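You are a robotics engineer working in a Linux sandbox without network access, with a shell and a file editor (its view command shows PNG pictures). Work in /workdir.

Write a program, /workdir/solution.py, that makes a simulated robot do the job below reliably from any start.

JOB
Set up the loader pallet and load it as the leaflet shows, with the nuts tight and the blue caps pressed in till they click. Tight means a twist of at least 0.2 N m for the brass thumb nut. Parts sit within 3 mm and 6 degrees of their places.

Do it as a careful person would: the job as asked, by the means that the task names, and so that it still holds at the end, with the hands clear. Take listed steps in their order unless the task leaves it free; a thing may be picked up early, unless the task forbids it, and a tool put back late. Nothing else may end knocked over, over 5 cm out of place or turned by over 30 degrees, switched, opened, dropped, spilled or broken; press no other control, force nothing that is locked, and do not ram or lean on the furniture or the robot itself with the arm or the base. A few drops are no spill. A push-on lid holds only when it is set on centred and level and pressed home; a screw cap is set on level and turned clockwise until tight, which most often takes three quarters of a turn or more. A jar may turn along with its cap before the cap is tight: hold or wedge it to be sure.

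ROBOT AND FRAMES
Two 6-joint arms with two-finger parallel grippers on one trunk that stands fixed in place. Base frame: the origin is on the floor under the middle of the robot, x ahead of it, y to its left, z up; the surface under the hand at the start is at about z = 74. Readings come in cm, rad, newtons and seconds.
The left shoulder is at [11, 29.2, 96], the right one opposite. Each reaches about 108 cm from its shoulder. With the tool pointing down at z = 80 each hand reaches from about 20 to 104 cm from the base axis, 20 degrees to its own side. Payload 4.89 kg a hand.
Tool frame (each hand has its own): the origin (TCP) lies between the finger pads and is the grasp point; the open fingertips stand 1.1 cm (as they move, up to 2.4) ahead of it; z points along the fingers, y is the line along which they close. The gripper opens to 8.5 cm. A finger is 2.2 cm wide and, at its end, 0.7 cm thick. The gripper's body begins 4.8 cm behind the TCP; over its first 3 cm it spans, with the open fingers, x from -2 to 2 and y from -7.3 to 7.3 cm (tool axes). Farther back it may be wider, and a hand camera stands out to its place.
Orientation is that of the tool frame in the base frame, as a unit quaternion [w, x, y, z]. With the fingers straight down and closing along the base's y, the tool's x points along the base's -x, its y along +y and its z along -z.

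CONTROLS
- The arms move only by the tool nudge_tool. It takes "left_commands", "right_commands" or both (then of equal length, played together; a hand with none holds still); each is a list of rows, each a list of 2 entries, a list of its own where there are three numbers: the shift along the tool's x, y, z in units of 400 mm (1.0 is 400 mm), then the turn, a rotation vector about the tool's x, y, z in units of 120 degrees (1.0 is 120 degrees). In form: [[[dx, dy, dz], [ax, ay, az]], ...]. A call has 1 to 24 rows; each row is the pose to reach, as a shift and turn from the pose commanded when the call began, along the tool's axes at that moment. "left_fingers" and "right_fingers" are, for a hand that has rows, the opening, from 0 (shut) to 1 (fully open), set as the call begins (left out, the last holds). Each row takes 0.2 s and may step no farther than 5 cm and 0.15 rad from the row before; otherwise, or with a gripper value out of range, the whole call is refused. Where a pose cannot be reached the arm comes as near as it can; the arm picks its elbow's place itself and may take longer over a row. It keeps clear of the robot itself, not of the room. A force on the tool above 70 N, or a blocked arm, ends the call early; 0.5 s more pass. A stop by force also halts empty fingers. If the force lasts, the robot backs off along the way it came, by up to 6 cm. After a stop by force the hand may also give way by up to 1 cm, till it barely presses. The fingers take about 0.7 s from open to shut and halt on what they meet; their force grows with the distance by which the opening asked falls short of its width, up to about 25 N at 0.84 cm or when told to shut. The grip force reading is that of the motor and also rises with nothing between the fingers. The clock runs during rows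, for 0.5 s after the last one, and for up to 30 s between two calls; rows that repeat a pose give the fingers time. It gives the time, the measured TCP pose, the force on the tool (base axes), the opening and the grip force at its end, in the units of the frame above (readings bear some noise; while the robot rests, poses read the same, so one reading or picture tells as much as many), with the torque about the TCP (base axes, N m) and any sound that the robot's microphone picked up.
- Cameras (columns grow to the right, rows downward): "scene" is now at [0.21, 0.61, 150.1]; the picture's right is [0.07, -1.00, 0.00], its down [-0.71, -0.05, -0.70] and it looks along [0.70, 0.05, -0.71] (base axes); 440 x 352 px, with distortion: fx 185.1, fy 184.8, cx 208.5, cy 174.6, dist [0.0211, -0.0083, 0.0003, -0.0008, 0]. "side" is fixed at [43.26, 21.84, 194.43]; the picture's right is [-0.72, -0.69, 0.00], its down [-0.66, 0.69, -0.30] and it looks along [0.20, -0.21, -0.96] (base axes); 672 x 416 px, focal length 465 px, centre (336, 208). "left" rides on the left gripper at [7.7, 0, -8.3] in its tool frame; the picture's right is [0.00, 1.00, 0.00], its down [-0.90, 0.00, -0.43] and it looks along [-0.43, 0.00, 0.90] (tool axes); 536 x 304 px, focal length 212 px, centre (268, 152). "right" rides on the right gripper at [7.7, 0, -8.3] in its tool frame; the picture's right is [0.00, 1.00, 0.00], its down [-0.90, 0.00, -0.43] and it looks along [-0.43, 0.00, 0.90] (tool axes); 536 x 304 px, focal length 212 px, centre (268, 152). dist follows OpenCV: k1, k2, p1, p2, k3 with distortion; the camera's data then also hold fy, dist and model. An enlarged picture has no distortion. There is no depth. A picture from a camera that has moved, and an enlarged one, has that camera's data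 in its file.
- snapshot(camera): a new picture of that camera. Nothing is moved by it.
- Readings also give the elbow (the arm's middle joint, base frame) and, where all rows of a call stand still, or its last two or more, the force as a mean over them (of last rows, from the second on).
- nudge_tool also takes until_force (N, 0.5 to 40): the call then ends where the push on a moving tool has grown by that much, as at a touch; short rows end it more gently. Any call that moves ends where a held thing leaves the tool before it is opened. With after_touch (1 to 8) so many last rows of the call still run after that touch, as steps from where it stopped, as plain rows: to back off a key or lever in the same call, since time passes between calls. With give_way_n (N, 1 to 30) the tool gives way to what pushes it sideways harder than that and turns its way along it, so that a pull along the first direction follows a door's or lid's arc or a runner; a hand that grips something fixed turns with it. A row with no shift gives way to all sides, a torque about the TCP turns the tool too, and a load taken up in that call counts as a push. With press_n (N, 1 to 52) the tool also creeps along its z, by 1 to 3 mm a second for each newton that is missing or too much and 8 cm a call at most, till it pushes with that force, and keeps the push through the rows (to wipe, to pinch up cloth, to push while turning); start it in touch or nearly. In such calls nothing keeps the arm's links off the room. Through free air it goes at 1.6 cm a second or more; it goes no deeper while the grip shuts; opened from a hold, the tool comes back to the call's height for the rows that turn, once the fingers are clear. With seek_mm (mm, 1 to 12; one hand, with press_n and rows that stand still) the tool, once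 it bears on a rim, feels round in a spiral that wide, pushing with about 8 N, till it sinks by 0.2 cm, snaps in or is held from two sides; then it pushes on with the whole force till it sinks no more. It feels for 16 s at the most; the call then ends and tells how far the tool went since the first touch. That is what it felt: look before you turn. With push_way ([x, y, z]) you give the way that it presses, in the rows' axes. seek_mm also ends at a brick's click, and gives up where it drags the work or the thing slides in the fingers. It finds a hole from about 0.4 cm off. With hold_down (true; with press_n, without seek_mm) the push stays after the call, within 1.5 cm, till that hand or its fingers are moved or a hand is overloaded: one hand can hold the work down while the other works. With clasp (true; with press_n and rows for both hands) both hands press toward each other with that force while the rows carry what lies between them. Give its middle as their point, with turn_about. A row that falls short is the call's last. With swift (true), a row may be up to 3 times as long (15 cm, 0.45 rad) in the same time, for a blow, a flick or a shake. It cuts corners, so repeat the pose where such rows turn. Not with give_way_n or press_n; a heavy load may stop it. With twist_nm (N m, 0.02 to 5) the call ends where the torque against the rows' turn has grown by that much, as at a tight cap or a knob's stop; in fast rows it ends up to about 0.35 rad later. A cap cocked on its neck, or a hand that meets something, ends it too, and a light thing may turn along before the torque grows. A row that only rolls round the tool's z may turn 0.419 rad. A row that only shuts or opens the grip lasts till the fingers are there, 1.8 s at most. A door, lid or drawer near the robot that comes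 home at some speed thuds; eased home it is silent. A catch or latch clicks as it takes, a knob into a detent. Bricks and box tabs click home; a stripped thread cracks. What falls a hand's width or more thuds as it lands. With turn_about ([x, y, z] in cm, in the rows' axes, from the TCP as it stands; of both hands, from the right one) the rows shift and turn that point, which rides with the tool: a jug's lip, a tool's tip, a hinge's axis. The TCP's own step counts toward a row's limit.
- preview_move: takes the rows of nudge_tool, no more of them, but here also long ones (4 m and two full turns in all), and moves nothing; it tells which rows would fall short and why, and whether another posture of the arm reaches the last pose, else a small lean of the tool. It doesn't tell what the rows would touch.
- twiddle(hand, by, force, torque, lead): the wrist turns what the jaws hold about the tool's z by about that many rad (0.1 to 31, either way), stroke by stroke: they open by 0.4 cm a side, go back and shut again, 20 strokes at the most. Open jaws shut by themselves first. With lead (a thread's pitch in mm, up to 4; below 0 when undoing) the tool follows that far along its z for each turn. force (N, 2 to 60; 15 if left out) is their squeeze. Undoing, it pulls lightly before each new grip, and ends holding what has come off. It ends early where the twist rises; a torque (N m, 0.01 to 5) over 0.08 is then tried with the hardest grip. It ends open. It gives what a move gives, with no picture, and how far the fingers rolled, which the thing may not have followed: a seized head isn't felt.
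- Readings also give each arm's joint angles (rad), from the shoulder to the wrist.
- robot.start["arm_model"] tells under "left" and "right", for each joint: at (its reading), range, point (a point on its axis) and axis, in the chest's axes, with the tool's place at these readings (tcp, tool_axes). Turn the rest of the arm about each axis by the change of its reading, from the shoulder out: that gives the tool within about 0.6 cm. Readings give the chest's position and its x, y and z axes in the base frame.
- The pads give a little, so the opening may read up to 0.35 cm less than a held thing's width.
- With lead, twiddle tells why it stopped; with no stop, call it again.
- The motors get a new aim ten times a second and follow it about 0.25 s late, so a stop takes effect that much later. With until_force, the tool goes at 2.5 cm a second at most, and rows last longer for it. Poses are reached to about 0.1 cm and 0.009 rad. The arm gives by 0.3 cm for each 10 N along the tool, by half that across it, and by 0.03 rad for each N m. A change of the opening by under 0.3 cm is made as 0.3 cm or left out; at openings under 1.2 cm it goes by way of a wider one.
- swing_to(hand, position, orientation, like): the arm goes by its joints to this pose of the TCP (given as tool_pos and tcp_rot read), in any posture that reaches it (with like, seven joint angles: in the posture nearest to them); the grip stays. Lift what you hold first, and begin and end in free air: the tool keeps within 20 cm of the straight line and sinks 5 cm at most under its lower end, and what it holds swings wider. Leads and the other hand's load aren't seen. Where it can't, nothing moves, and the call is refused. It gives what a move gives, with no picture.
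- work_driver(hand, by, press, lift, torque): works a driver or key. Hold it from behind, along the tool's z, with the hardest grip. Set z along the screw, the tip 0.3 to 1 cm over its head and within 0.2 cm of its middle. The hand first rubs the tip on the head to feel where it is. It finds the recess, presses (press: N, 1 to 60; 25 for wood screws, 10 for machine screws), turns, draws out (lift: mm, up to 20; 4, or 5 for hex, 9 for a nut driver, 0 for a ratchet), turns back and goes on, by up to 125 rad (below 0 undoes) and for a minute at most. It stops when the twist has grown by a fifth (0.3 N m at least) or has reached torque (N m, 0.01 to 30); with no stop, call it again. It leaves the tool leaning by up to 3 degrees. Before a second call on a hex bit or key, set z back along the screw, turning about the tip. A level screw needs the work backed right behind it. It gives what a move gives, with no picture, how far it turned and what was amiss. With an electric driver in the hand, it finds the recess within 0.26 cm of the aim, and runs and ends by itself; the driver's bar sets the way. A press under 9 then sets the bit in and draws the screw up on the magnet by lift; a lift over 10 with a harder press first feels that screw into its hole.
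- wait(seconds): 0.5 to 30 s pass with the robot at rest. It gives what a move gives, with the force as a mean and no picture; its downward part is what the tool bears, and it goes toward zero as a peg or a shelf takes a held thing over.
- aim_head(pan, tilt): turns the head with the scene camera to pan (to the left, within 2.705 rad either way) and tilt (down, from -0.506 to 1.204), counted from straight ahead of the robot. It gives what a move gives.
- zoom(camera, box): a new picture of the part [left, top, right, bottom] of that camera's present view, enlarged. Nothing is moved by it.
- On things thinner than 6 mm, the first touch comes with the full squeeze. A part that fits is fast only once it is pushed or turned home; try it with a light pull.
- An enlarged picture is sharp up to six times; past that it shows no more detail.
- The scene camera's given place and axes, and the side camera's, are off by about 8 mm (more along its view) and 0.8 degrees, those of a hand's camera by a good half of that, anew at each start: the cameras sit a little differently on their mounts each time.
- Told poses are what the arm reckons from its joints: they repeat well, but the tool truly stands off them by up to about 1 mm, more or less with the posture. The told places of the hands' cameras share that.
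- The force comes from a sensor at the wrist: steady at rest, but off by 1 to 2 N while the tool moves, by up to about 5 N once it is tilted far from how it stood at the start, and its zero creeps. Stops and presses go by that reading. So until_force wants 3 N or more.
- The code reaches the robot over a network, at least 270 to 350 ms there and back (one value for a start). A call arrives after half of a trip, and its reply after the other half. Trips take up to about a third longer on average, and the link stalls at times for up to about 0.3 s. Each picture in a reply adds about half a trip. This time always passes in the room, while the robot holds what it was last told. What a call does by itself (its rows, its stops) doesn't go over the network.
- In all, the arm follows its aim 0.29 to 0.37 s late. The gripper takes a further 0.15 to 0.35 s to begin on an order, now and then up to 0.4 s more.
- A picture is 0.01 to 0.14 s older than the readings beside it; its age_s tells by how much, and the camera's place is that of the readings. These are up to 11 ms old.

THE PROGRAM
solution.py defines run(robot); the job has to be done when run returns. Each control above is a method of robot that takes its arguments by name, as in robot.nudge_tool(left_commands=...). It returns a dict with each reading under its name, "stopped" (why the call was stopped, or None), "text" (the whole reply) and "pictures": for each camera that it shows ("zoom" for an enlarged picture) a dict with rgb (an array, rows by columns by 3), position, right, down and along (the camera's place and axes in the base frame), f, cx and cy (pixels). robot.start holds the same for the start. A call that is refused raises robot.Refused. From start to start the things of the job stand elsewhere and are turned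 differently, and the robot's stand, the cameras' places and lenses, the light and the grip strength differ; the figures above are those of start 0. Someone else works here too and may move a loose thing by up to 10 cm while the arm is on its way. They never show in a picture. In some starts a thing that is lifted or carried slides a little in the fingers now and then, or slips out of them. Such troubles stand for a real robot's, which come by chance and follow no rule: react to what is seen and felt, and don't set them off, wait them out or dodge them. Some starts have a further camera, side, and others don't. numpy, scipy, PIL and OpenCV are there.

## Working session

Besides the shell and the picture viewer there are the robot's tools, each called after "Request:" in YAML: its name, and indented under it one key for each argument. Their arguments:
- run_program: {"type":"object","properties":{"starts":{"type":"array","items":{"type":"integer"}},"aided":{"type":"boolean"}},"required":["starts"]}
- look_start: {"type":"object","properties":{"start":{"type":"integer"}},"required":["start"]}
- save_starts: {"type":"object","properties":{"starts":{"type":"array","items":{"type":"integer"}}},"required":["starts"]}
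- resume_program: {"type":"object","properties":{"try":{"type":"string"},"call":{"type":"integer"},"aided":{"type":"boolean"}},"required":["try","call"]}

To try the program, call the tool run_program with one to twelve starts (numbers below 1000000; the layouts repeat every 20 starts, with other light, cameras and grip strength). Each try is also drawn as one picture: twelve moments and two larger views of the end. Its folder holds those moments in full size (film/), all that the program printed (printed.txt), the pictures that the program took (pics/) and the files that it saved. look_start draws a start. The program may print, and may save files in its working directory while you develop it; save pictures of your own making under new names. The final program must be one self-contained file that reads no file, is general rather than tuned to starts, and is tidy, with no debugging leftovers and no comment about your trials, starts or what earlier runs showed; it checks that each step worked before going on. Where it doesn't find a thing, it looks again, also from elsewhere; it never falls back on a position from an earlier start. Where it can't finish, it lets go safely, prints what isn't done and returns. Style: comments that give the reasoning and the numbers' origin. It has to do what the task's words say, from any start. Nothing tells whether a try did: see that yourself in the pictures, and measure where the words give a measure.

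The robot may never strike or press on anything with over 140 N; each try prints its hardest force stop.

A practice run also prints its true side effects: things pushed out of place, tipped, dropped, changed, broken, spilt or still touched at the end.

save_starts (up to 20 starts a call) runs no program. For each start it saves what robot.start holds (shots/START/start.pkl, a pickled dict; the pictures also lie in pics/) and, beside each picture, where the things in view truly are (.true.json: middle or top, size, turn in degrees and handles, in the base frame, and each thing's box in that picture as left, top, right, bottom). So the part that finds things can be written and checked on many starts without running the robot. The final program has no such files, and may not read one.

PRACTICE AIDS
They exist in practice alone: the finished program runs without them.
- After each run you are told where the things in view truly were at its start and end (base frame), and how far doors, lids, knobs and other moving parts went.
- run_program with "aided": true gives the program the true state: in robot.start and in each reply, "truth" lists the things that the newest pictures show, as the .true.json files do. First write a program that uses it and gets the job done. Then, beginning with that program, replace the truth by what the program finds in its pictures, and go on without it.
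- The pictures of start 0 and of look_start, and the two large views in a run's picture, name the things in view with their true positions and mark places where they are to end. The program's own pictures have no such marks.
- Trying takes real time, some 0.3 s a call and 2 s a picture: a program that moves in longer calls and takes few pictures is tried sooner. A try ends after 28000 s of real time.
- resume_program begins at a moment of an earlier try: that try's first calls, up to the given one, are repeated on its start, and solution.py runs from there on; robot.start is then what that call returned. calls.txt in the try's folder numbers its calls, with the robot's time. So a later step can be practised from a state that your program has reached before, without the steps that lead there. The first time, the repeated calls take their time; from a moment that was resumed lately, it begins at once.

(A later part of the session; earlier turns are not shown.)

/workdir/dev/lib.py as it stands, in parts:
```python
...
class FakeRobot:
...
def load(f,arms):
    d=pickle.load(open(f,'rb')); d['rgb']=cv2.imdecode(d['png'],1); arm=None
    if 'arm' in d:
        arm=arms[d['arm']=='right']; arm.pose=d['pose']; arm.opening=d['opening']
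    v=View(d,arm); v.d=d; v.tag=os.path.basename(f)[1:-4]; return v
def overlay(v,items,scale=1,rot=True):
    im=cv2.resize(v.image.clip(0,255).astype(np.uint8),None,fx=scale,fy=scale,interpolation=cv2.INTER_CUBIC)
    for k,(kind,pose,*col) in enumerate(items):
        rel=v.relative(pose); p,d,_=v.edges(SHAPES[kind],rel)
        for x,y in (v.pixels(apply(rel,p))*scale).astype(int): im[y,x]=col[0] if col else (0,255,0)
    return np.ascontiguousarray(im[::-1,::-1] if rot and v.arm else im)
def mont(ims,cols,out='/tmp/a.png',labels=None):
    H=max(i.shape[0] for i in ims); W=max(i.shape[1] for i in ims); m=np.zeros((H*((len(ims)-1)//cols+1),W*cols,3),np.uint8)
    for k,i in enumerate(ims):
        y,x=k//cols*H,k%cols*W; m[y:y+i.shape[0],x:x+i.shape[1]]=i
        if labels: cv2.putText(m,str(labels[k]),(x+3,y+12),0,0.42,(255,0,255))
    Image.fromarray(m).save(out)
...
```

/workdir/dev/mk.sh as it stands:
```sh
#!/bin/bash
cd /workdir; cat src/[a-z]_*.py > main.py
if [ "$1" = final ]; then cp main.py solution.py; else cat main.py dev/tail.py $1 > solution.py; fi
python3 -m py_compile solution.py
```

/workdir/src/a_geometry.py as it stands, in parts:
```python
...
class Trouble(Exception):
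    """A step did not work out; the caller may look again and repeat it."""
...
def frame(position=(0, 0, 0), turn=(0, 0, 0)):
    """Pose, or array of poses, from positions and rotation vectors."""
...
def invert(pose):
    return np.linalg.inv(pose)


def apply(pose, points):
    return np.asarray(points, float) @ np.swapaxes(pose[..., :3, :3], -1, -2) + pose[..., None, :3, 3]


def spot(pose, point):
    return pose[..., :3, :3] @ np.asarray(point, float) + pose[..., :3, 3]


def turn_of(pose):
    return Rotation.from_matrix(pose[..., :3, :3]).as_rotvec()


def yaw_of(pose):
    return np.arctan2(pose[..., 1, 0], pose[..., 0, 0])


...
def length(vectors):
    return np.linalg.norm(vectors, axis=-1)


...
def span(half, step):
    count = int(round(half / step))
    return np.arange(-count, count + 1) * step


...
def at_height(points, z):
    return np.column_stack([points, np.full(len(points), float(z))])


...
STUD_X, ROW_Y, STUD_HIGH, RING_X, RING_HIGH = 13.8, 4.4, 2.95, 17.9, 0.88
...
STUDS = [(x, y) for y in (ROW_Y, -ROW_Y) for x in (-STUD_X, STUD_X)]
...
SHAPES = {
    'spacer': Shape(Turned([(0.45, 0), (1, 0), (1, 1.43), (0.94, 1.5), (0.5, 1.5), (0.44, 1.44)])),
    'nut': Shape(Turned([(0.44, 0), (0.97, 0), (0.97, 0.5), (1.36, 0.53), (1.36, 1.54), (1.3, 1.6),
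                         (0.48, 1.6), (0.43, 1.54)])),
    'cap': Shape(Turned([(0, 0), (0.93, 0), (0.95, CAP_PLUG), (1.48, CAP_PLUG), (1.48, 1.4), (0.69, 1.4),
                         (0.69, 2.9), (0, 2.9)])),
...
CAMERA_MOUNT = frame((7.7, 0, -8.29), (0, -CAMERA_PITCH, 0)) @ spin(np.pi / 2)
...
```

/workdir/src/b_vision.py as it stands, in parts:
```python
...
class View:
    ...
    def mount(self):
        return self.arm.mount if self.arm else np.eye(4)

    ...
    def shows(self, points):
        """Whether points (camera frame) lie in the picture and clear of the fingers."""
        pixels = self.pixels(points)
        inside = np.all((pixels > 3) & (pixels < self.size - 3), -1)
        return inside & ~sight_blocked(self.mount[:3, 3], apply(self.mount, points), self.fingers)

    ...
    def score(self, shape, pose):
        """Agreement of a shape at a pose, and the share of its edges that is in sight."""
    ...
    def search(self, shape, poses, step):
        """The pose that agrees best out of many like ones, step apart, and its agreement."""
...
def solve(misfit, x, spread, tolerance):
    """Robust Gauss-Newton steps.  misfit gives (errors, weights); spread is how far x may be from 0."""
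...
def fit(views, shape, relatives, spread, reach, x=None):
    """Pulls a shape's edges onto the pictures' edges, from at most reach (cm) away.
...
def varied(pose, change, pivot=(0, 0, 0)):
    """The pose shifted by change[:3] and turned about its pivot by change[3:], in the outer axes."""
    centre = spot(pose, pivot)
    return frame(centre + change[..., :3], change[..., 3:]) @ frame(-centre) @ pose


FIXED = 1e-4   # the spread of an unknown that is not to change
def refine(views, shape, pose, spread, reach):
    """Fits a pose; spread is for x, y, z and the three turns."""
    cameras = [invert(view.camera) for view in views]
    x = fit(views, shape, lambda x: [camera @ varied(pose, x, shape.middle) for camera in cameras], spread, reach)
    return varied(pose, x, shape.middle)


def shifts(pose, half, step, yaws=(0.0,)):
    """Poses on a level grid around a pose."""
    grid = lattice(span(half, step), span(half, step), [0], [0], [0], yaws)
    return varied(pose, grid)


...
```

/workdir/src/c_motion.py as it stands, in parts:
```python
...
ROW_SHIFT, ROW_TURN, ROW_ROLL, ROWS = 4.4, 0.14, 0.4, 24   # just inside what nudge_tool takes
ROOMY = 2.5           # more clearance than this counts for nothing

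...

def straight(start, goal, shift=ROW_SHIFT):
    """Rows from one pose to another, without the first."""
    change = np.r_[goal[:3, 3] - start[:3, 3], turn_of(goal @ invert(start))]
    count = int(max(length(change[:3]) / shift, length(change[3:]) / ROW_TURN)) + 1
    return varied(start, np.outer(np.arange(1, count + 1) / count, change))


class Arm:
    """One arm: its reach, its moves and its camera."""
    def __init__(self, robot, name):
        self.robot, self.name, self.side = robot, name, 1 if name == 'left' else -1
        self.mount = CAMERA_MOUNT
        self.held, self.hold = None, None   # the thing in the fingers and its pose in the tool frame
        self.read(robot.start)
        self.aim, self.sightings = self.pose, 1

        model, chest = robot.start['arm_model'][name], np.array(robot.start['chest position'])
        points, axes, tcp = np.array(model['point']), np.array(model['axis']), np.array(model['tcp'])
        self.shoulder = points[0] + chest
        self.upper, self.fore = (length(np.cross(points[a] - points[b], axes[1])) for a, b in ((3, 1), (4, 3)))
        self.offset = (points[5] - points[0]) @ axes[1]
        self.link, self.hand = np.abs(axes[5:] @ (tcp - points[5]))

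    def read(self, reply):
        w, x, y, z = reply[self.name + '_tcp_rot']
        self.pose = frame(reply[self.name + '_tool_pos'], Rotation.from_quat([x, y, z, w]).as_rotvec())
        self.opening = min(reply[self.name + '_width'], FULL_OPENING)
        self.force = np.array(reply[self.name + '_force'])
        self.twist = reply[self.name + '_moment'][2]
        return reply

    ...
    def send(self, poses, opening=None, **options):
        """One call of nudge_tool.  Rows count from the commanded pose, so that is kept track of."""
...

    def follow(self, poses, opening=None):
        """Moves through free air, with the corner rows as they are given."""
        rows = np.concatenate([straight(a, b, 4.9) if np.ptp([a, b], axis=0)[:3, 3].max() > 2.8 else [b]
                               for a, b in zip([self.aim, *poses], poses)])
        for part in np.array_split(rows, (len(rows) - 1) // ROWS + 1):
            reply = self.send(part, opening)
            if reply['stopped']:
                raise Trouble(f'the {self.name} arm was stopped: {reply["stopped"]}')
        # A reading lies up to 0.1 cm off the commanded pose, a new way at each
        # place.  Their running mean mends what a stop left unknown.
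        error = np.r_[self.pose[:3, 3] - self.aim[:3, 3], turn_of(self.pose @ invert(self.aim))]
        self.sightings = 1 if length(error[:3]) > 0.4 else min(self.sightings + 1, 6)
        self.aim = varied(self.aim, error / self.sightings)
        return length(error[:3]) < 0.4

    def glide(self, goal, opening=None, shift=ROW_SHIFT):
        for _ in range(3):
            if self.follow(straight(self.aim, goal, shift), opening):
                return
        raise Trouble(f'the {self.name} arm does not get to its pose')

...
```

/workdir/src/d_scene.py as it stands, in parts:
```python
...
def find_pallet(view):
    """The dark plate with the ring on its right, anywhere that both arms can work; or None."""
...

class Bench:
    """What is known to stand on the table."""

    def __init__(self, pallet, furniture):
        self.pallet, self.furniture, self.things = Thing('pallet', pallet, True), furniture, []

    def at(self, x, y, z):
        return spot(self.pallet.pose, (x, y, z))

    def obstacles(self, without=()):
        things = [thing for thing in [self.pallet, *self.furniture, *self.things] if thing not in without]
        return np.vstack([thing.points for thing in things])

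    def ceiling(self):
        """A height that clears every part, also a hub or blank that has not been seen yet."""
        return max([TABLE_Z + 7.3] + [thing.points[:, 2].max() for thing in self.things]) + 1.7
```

```bash
cd /workdir; cut -c1-150 runs/012_start15/moves.txt | head -40; cd dev; cat > show.py <<'E'
from lib import *
d=sys.argv[1]; pat=sys.argv[2]; cols=int(sys.argv[3]) if len(sys.argv)>3 else 4
s=int(d.split('start')[1].strip('/')); r=FakeRobot(s); A=[Arm(r,'left'),Arm(r,'right')]
import re
vs=[load(f,A) for f in sorted(glob.glob(f'/workdir/runs/{d}/v*.pkl')) if re.search(pat,os.path.basename(f))]
mont([overlay(v,[]) for v in vs],cols,labels=[v.tag for v in vs])
E
python3 show.py 012_start15 'v00|v01|v02[0-7]' 4
```

```text
2.5 l follow<find_bench rows 8 op 8.5  -> [41.92, 56.02, 108.03] err [-0.08, 0.02, 0.03] roll -0.73 F [0.2, -0.6, 0.4] Mz 0.00 w 8.50  
5.7 r follow<find_bench rows 11 op 8.5  -> [41.94, -55.96, 107.96] err [-0.06, 0.04, -0.04] roll 0.73 F [0.5, 0.6, -0.7] Mz 0.02 w 8.50  
13.1 l follow<travel<calibration_views rows 15 op 8.5  -> [75.85, 5.04, 91.34] err [0.13, 0.08, -0.13] roll 0.06 F [0.1, -0.2, -0.5] Mz 0.03 w 8.50  
17.4 l follow<travel<calibration_views rows 11 op 8.5  -> [81.15, 9.2, 90.57] err [0.11, 0.08, -0.02] roll 1.23 F [-0.4, -0.6, -0.9] Mz 0.01 w 8.50  
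20.9 l follow<travel<calibration_views rows 10 op 8.5  -> [78.21, 4.45, 91.61] err [0.08, 0.05, -0.09] roll 2.70 F [0.1, 0.9, -0.9] Mz 0.01 w 8.50  
25.8 l follow<travel<calibration_views rows 14 op 8.5  -> [78.7, 2.93, 91.56] err [0.11, 0.05, 0.02] roll 0.80 F [-0.3, -0.8, -0.2] Mz -0.02 w 8.50  
29.4 l follow<travel<calibration_views rows 13 op 8.5  -> [79.14, 1.53, 91.44] err [0.14, 0.07, 0.03] roll -0.97 F [0.0, 0.4, -0.7] Mz 0.00 w 8.50  
33.4 l follow<travel<calibration_views rows 12 op 8.5  -> [72.93, 2.88, 90.51] err [0.07, 0.04, -0.08] roll -2.50 F [1.1, -0.2, -0.2] Mz 0.01 w 8.50  
36.4 l follow<travel<calibration_views rows 4 op 8.5  -> [72.99, -11.49, 93.51] err [0.05, 0.02, -0.08] roll -2.60 F [0.3, 0.2, -1.6] Mz 0.00 w 8.50  
38.8 l follow<travel<survey_views rows 4 op 8.5  -> [61.12, -8.63, 101.5] err [0.05, 0.05, -0.09] roll -2.55 F [0.4, -0.8, -0.1] Mz 0.04 w 8.50  
42.0 l follow<travel<survey_views rows 5 op 8.5  -> [60.95, 12.96, 101.58] err [0.02, 0.03, -0.01] roll -2.58 F [0.8, -0.5, -1.1] Mz 0.03 w 8.50  
45.2 l follow<travel<survey_views rows 5 op 8.5  -> [61.15, 34.64, 101.58] err [0.01, 0.0, -0.01] roll -2.70 F [-0.1, -0.7, -0.3] Mz 0.01 w 8.50  
48.6 l follow<travel<survey_views rows 6 op 8.5  -> [85.17, 34.99, 101.58] err [0.03, 0.02, -0.01] roll -2.68 F [-0.4, 0.0, -0.7] Mz 0.00 w 8.50  
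51.6 l follow<travel<survey_views rows 5 op 8.5  -> [84.93, 13.27, 101.51] err [0.0, 0.0, -0.08] roll -2.67 F [-1.1, 0.7, -0.3] Mz -0.03 w 8.50  
58.1 l follow<travel<park rows 21 op None  -> [41.99, 55.97, 107.93] err [-0.01, -0.03, -0.07] roll -0.73 F [0.4, -0.4, -0.5] Mz -0.01 w 8.50  
61.5 r follow<travel<calibration_views rows 12 op 8.5  -> [76.01, -23.35, 91.35] err [-0.01, -0.04, -0.12] roll -0.08 F [-1.6, 1.0, -1.0] Mz -0.10 w 8
65.9 r follow<travel<calibration_views rows 11 op 8.5  -> [80.02, -17.92, 90.57] err [-0.06, 0.0, -0.02] roll 1.11 F [0.5, 0.5, -0.1] Mz 0.02 w 8.50  
69.5 r follow<travel<calibration_views rows 10 op 8.5  -> [78.5, -23.3, 91.63] err [0.0, -0.07, -0.07] roll 2.59 F [1.2, 0.8, -0.7] Mz 0.06 w 8.50  
74.4 r follow<travel<calibration_views rows 14 op 8.5  -> [79.36, -24.58, 91.52] err [0.03, 0.01, -0.02] roll 0.67 F [1.4, 0.8, 0.2] Mz 0.03 w 8.50  
78.0 r follow<travel<calibration_views rows 13 op 8.5  -> [80.1, -25.86, 91.46] err [0.01, -0.02, 0.05] roll -1.09 F [0.7, 0.6, -0.3] Mz 0.02 w 8.50  
81.6 r follow<travel<calibration_views rows 10 op 8.5  -> [74.7, -27.26, 90.57] err [0.01, -0.0, -0.02] roll -2.34 F [0.5, 0.3, -0.8] Mz -0.01 w 8.50 
84.5 r follow<travel<calibration_views rows 4 op 8.5  -> [75.59, -10.34, 93.53] err [-0.03, -0.04, -0.06] roll -2.31 F [0.2, 0.2, -0.8] Mz -0.02 w 8.5
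86.9 r follow<travel<survey_views rows 4 op 8.5  -> [87.8, -13.0, 101.59] err [0.05, -0.02, 0.0] roll -2.25 F [0.1, -0.2, -1.3] Mz -0.01 w 8.50  
90.2 r follow<travel<survey_views rows 6 op 8.5  -> [87.0, -35.15, 101.47] err [0.04, -0.02, -0.12] roll -2.24 F [0.2, 0.6, -0.8] Mz -0.02 w 8.50  
93.3 r follow<travel<survey_views rows 5 op 8.5  -> [86.47, -57.02, 101.5] err [0.04, -0.0, -0.09] roll -2.23 F [-0.3, 1.5, -0.5] Mz -0.08 w 8.50  
96.7 r follow<travel<survey_views rows 6 op 8.5  -> [61.93, -56.01, 101.58] err [0.03, 0.05, -0.01] roll -2.35 F [-0.2, 0.6, -0.4] Mz -0.05 w 8.50  
99.8 r follow<travel<survey_views rows 5 op 8.5  -> [62.11, -34.4, 101.54] err [-0.0, -0.04, -0.05] roll -2.47 F [0.2, 0.2, -0.7] Mz -0.02 w 8.50  
```

View /tmp/a.png

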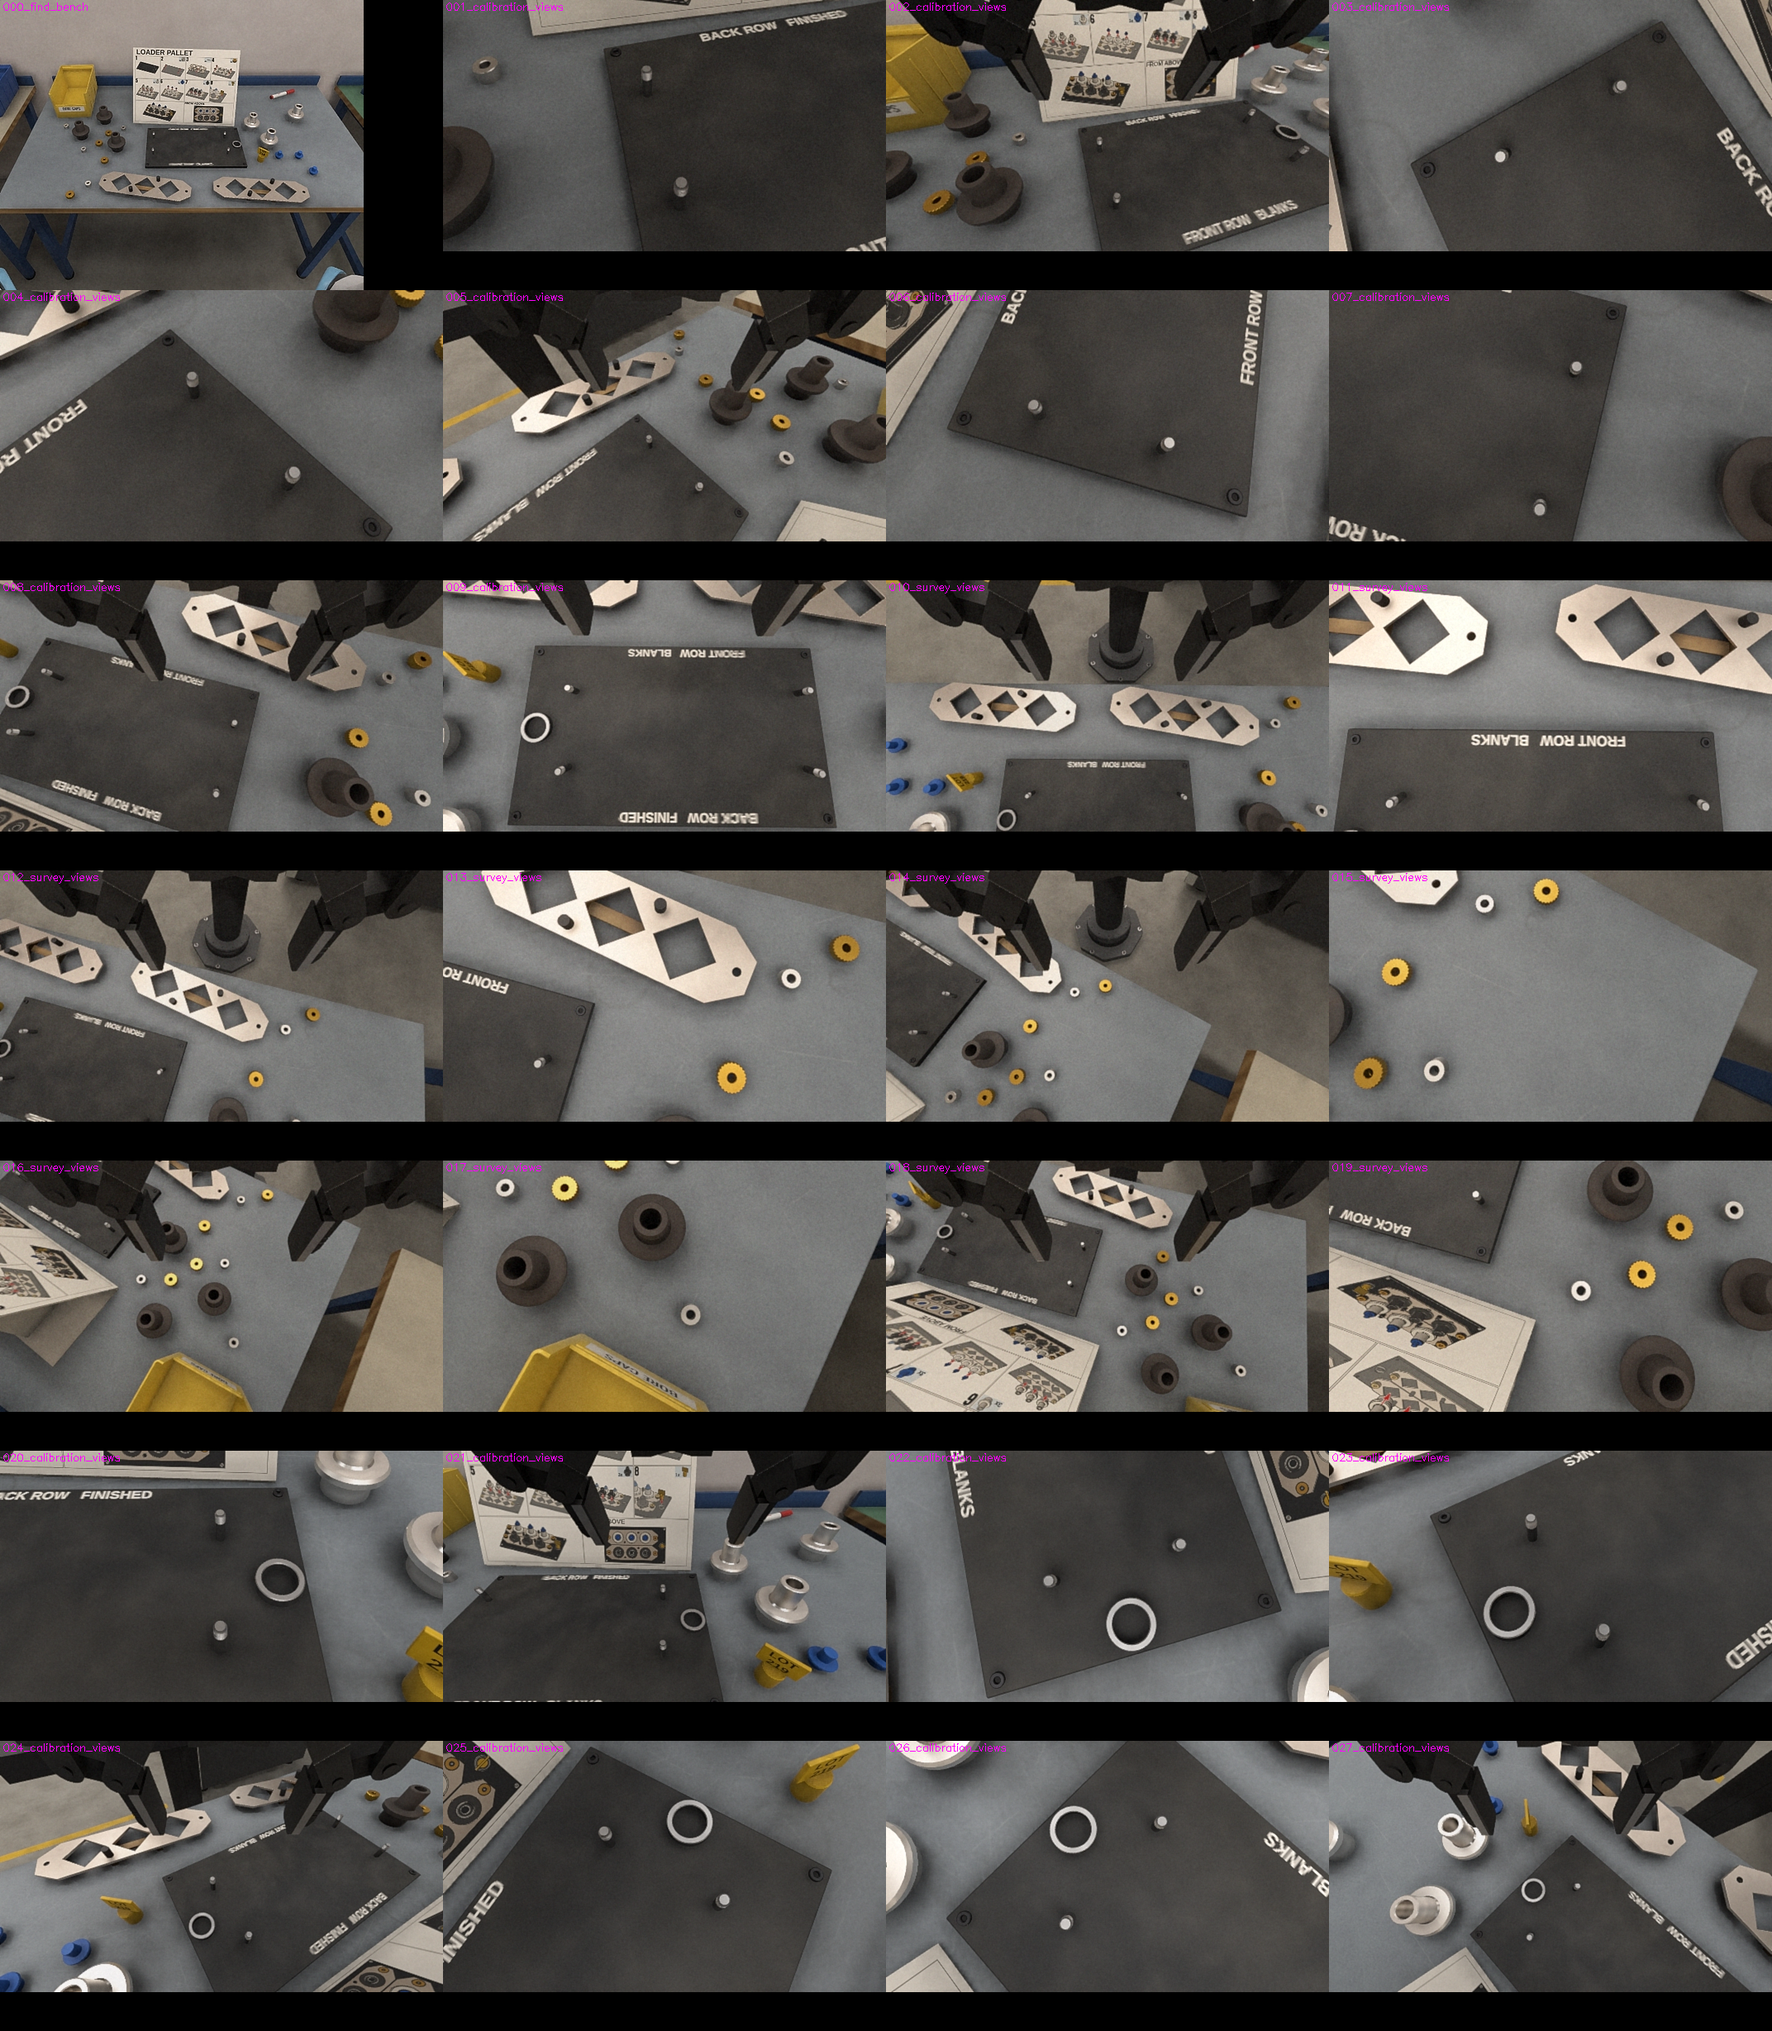

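```bash
cd /workdir/src; python3 - <<'E'
s=open('c_motion.py').read()
s=s.replace("self.aim, self.sightings = self.pose, 1\n\n        model","self.aim, self.doubt = self.pose, WOBBLE\n\n        model")
s=s.replace("            self.aim, self.sightings = self.pose, 1\n","            self.aim, self.doubt = self.pose, 2 * WOBBLE\n")
a=s.index("    def follow("); b=s.index("    def glide(")
s=s[:a]+'''    def follow(self, poses, opening=None):
        """Moves through free air along the poses; tells whether the tool got to the last one."""
        rows = []
        for start, goal in zip([self.aim, *poses], poses):
            rows.extend(straight(start, goal, 4.8, 0.147))
        way = length(np.diff([row[:3, 3] for row in [self.aim, *rows]], axis=0)).sum()
        for part in np.array_split(rows, (len(rows) - 1) // ROWS + 1):
            reply = self.send(part, opening)
            if reply['stopped']:
                raise Trouble(f'the {self.name} arm was stopped: {reply["stopped"]}')
        # The commanded pose is not told.  Its estimate drifts with the way gone, as
        # orientations read to 0.002 rad only, and each reading pulls it back.
        error = np.r_[self.pose[:3, 3] - self.aim[:3, 3], turn_of(self.pose @ invert(self.aim))]
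        arrived = length(error[:3]) < 0.4
        self.doubt = np.hypot(self.doubt, 0.001 * way + 0.01) if arrived else 1.0
        gain = self.doubt ** 2 / (self.doubt ** 2 + WOBBLE ** 2)
        self.aim, self.doubt = varied(self.aim, gain * error), self.doubt * np.sqrt(1 - gain)
        return arrived

'''+s[b:]
s=s.replace("def straight(start, goal, shift=ROW_SHIFT):","def straight(start, goal, shift=ROW_SHIFT, turn=ROW_TURN):").replace("length(change[3:]) / ROW_TURN)) + 1\n    return varied","length(change[3:]) / turn)) + 1\n    return varied")
s=s.replace("ROOMY = 2.5 ","WOBBLE = 0.05         # how far the tool comes to rest from the commanded pose\nROOMY = 2.5 ")
open('c_motion.py','w').write(s)
s=open('d_scene.py').read()
s=s.replace('''class Bench:''','''def calibrate(arm, views, pallet):
    """Finds how the arm's camera sits, and the pallet with it, from views all round the pallet.

    The camera's error turns with the hand while the pallet stays, which tells them apart.
    """
    shape = SHAPES['pallet']
    spread = np.array([0.5, 0.5, 0.5, 0.01, 0.01, 0.01, 3, 3, 0.1, FIXED, FIXED, 0.05])

    def relatives(x):
        return [invert(view.tool @ varied(CAMERA_MOUNT, x[:6])) @ varied(pallet, x[6:]) for view in views]

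    # First each view by itself, as the errors are wider than the edges are apart.
    marks, seen = at_height(STUDS + [(RING_X, 0), (0, 0)], 1.0), []
    for view in views:
        pose, _ = view.search(shape, shifts(pallet, 4.2, 0.3, span(0.04, 0.02)), 0.3)
        relative = view.relative(refine([view], shape, pose, [1, 1, 0.3, FIXED, FIXED, 0.03], 0.5))
        seen.append((apply(relative, marks), view.shows(apply(relative, marks))))

    def misfit(x):
        errors = [(apply(relative, marks) - points)[shown].ravel() for relative, (points, shown) in zip(relatives(x), seen)]
        return np.concatenate(errors), 30.0

    x = np.zeros(12)
    for tolerance in (2, 0.5, 0.2):
        x = solve(misfit, x, spread, tolerance)
    for reach in (0.4, 0.15):
        x = fit(views, shape, relatives, spread, reach, x)
    arm.mount = varied(CAMERA_MOUNT, x[:6])
    return varied(pallet, x[6:])


class Bench:''')
open('d_scene.py','w').write(s)
E
cd ../dev; ./mk.sh; cat > t4.py <<'E'
from lib import *
def cal(d,verbose=True):
    s=int(d.split('start')[1].strip('/')); r=FakeRobot(s); A=[Arm(r,'left'),Arm(r,'right')]
    vs=[load(f,A) for f in sorted(glob.glob(f'/workdir/runs/{d}/v*.pkl'))]
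    P0=find_pallet(vs[0]); out=[]
    for a in A:
        V=[v for v in vs if v.arm is a and 'calib' in v.tag]; t=time.time()
        P=calibrate(a,V,P0); out.append((V,P))
        if verbose: print(s,a.name,np.round(P[:3,3],3),round(np.degrees(yaw_of(P)),3),'cam',(a.mount-CAMERA_MOUNT)[:3,3],np.degrees(turn_of(a.mount@invert(CAMERA_MOUNT))),np.array([v.score(SHAPES['pallet'],P)[0] for v in V]),round(time.time()-t,1))
    return A,vs,out
if __name__=='__main__':
  for d in sys.argv[1:]:
    A,vs,out=cal(d)
    for V,P in out:
        E=[]
        for v in V:
            for x,y in STUDS:
                S=P@frame((x,y,0))
                if v.score(SHAPES['stud'],S)[1]>0.9 and v.focal>250:
                    Q=refine([v],SHAPES['stud'],S,[.2,.2,FIXED,FIXED,FIXED,FIXED],0.15); E.append(spot(invert(S),Q[:3,3])[:2])
        print(' stud res mm',(np.array(E)*10).round(1).T)
  V,P=out[1]
  mont([overlay(v,[('pallet',P)],1.7) for v in (V[0],V[2],V[5],V[-1])],2)
E
python3 t4.py 012_start0 012_start15
```

```text
0 left [78.89  1.04 75.16] -90.214 cam [-0.04  0.34  0.18] [ 0.2  -0.13  0.34] [0.66 0.71 0.71 0.78 0.82 0.68 0.77 0.83 0.88] 5.9
0 right [79.5   0.95 75.25] -91.276 cam [ 0.31 -0.06 -0.07] [-0.22  0.07  0.07] [0.38 0.33 0.33 0.31 0.34 0.29 0.3  0.35 0.08] 6.2
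 stud res mm [[ 0.9  0.9  0.7  0.7  0.6  0.5  0.6  0.7  0.4  0.3  1.  -0.2  0.8  0.2]
 [-0.4 -0.   0.2  0.4  0.2  0.5 -0.5 -0.3 -0.   0.3 -0.2 -0.1  0.1  0.1]]
 stud res mm [[-0.3 -0.5  0.1  0.  -0.1 -0.5 -1.3 -0.4 -0.4  0.1  0.6  0.4 -0.8]
 [ 0.4 -0.6  0.4 -0.   0.6 -0.9 -0.1 -0.1  0.2  0.7  0.1 -0.1 -0.2]]
15 left [78.92 -9.03 75.06] -89.992 cam [-0.29  0.36 -0.43] [ 0.2   0.1  -0.36] [0.64 0.64 0.65 0.76 0.78 0.73 0.74 0.81 0.86] 6.4
15 right [78.93 -9.02 75.07] -89.989 cam [ 0.38  0.27 -0.53] [-0.22  0.    0.43] [0.77 0.67 0.88 0.82 0.74 0.84 0.88 0.88 0.84] 5.6
 stud res mm [[ 0.7  0.7  0.9  0.   0.8  0.7  0.3  0.2  0.5  0.   0.9 -0.1  0.8  0.2]
 [-0.2 -0.1 -0.1  0.1  0.2  0.4 -0.1  0.1  0.1  0.2 -0.2 -0.1 -0.1  0.1]]
 stud res mm [[-0.   0.  -0.1 -0.   0.4  0.3 -0.   0.1 -0.2 -0.3  0.4 -0.3]
 [-0.1  0.3  0.1  0.4 -0.1  0.3 -0.1  0.  -0.3  0.   0.2  0.1]]
```

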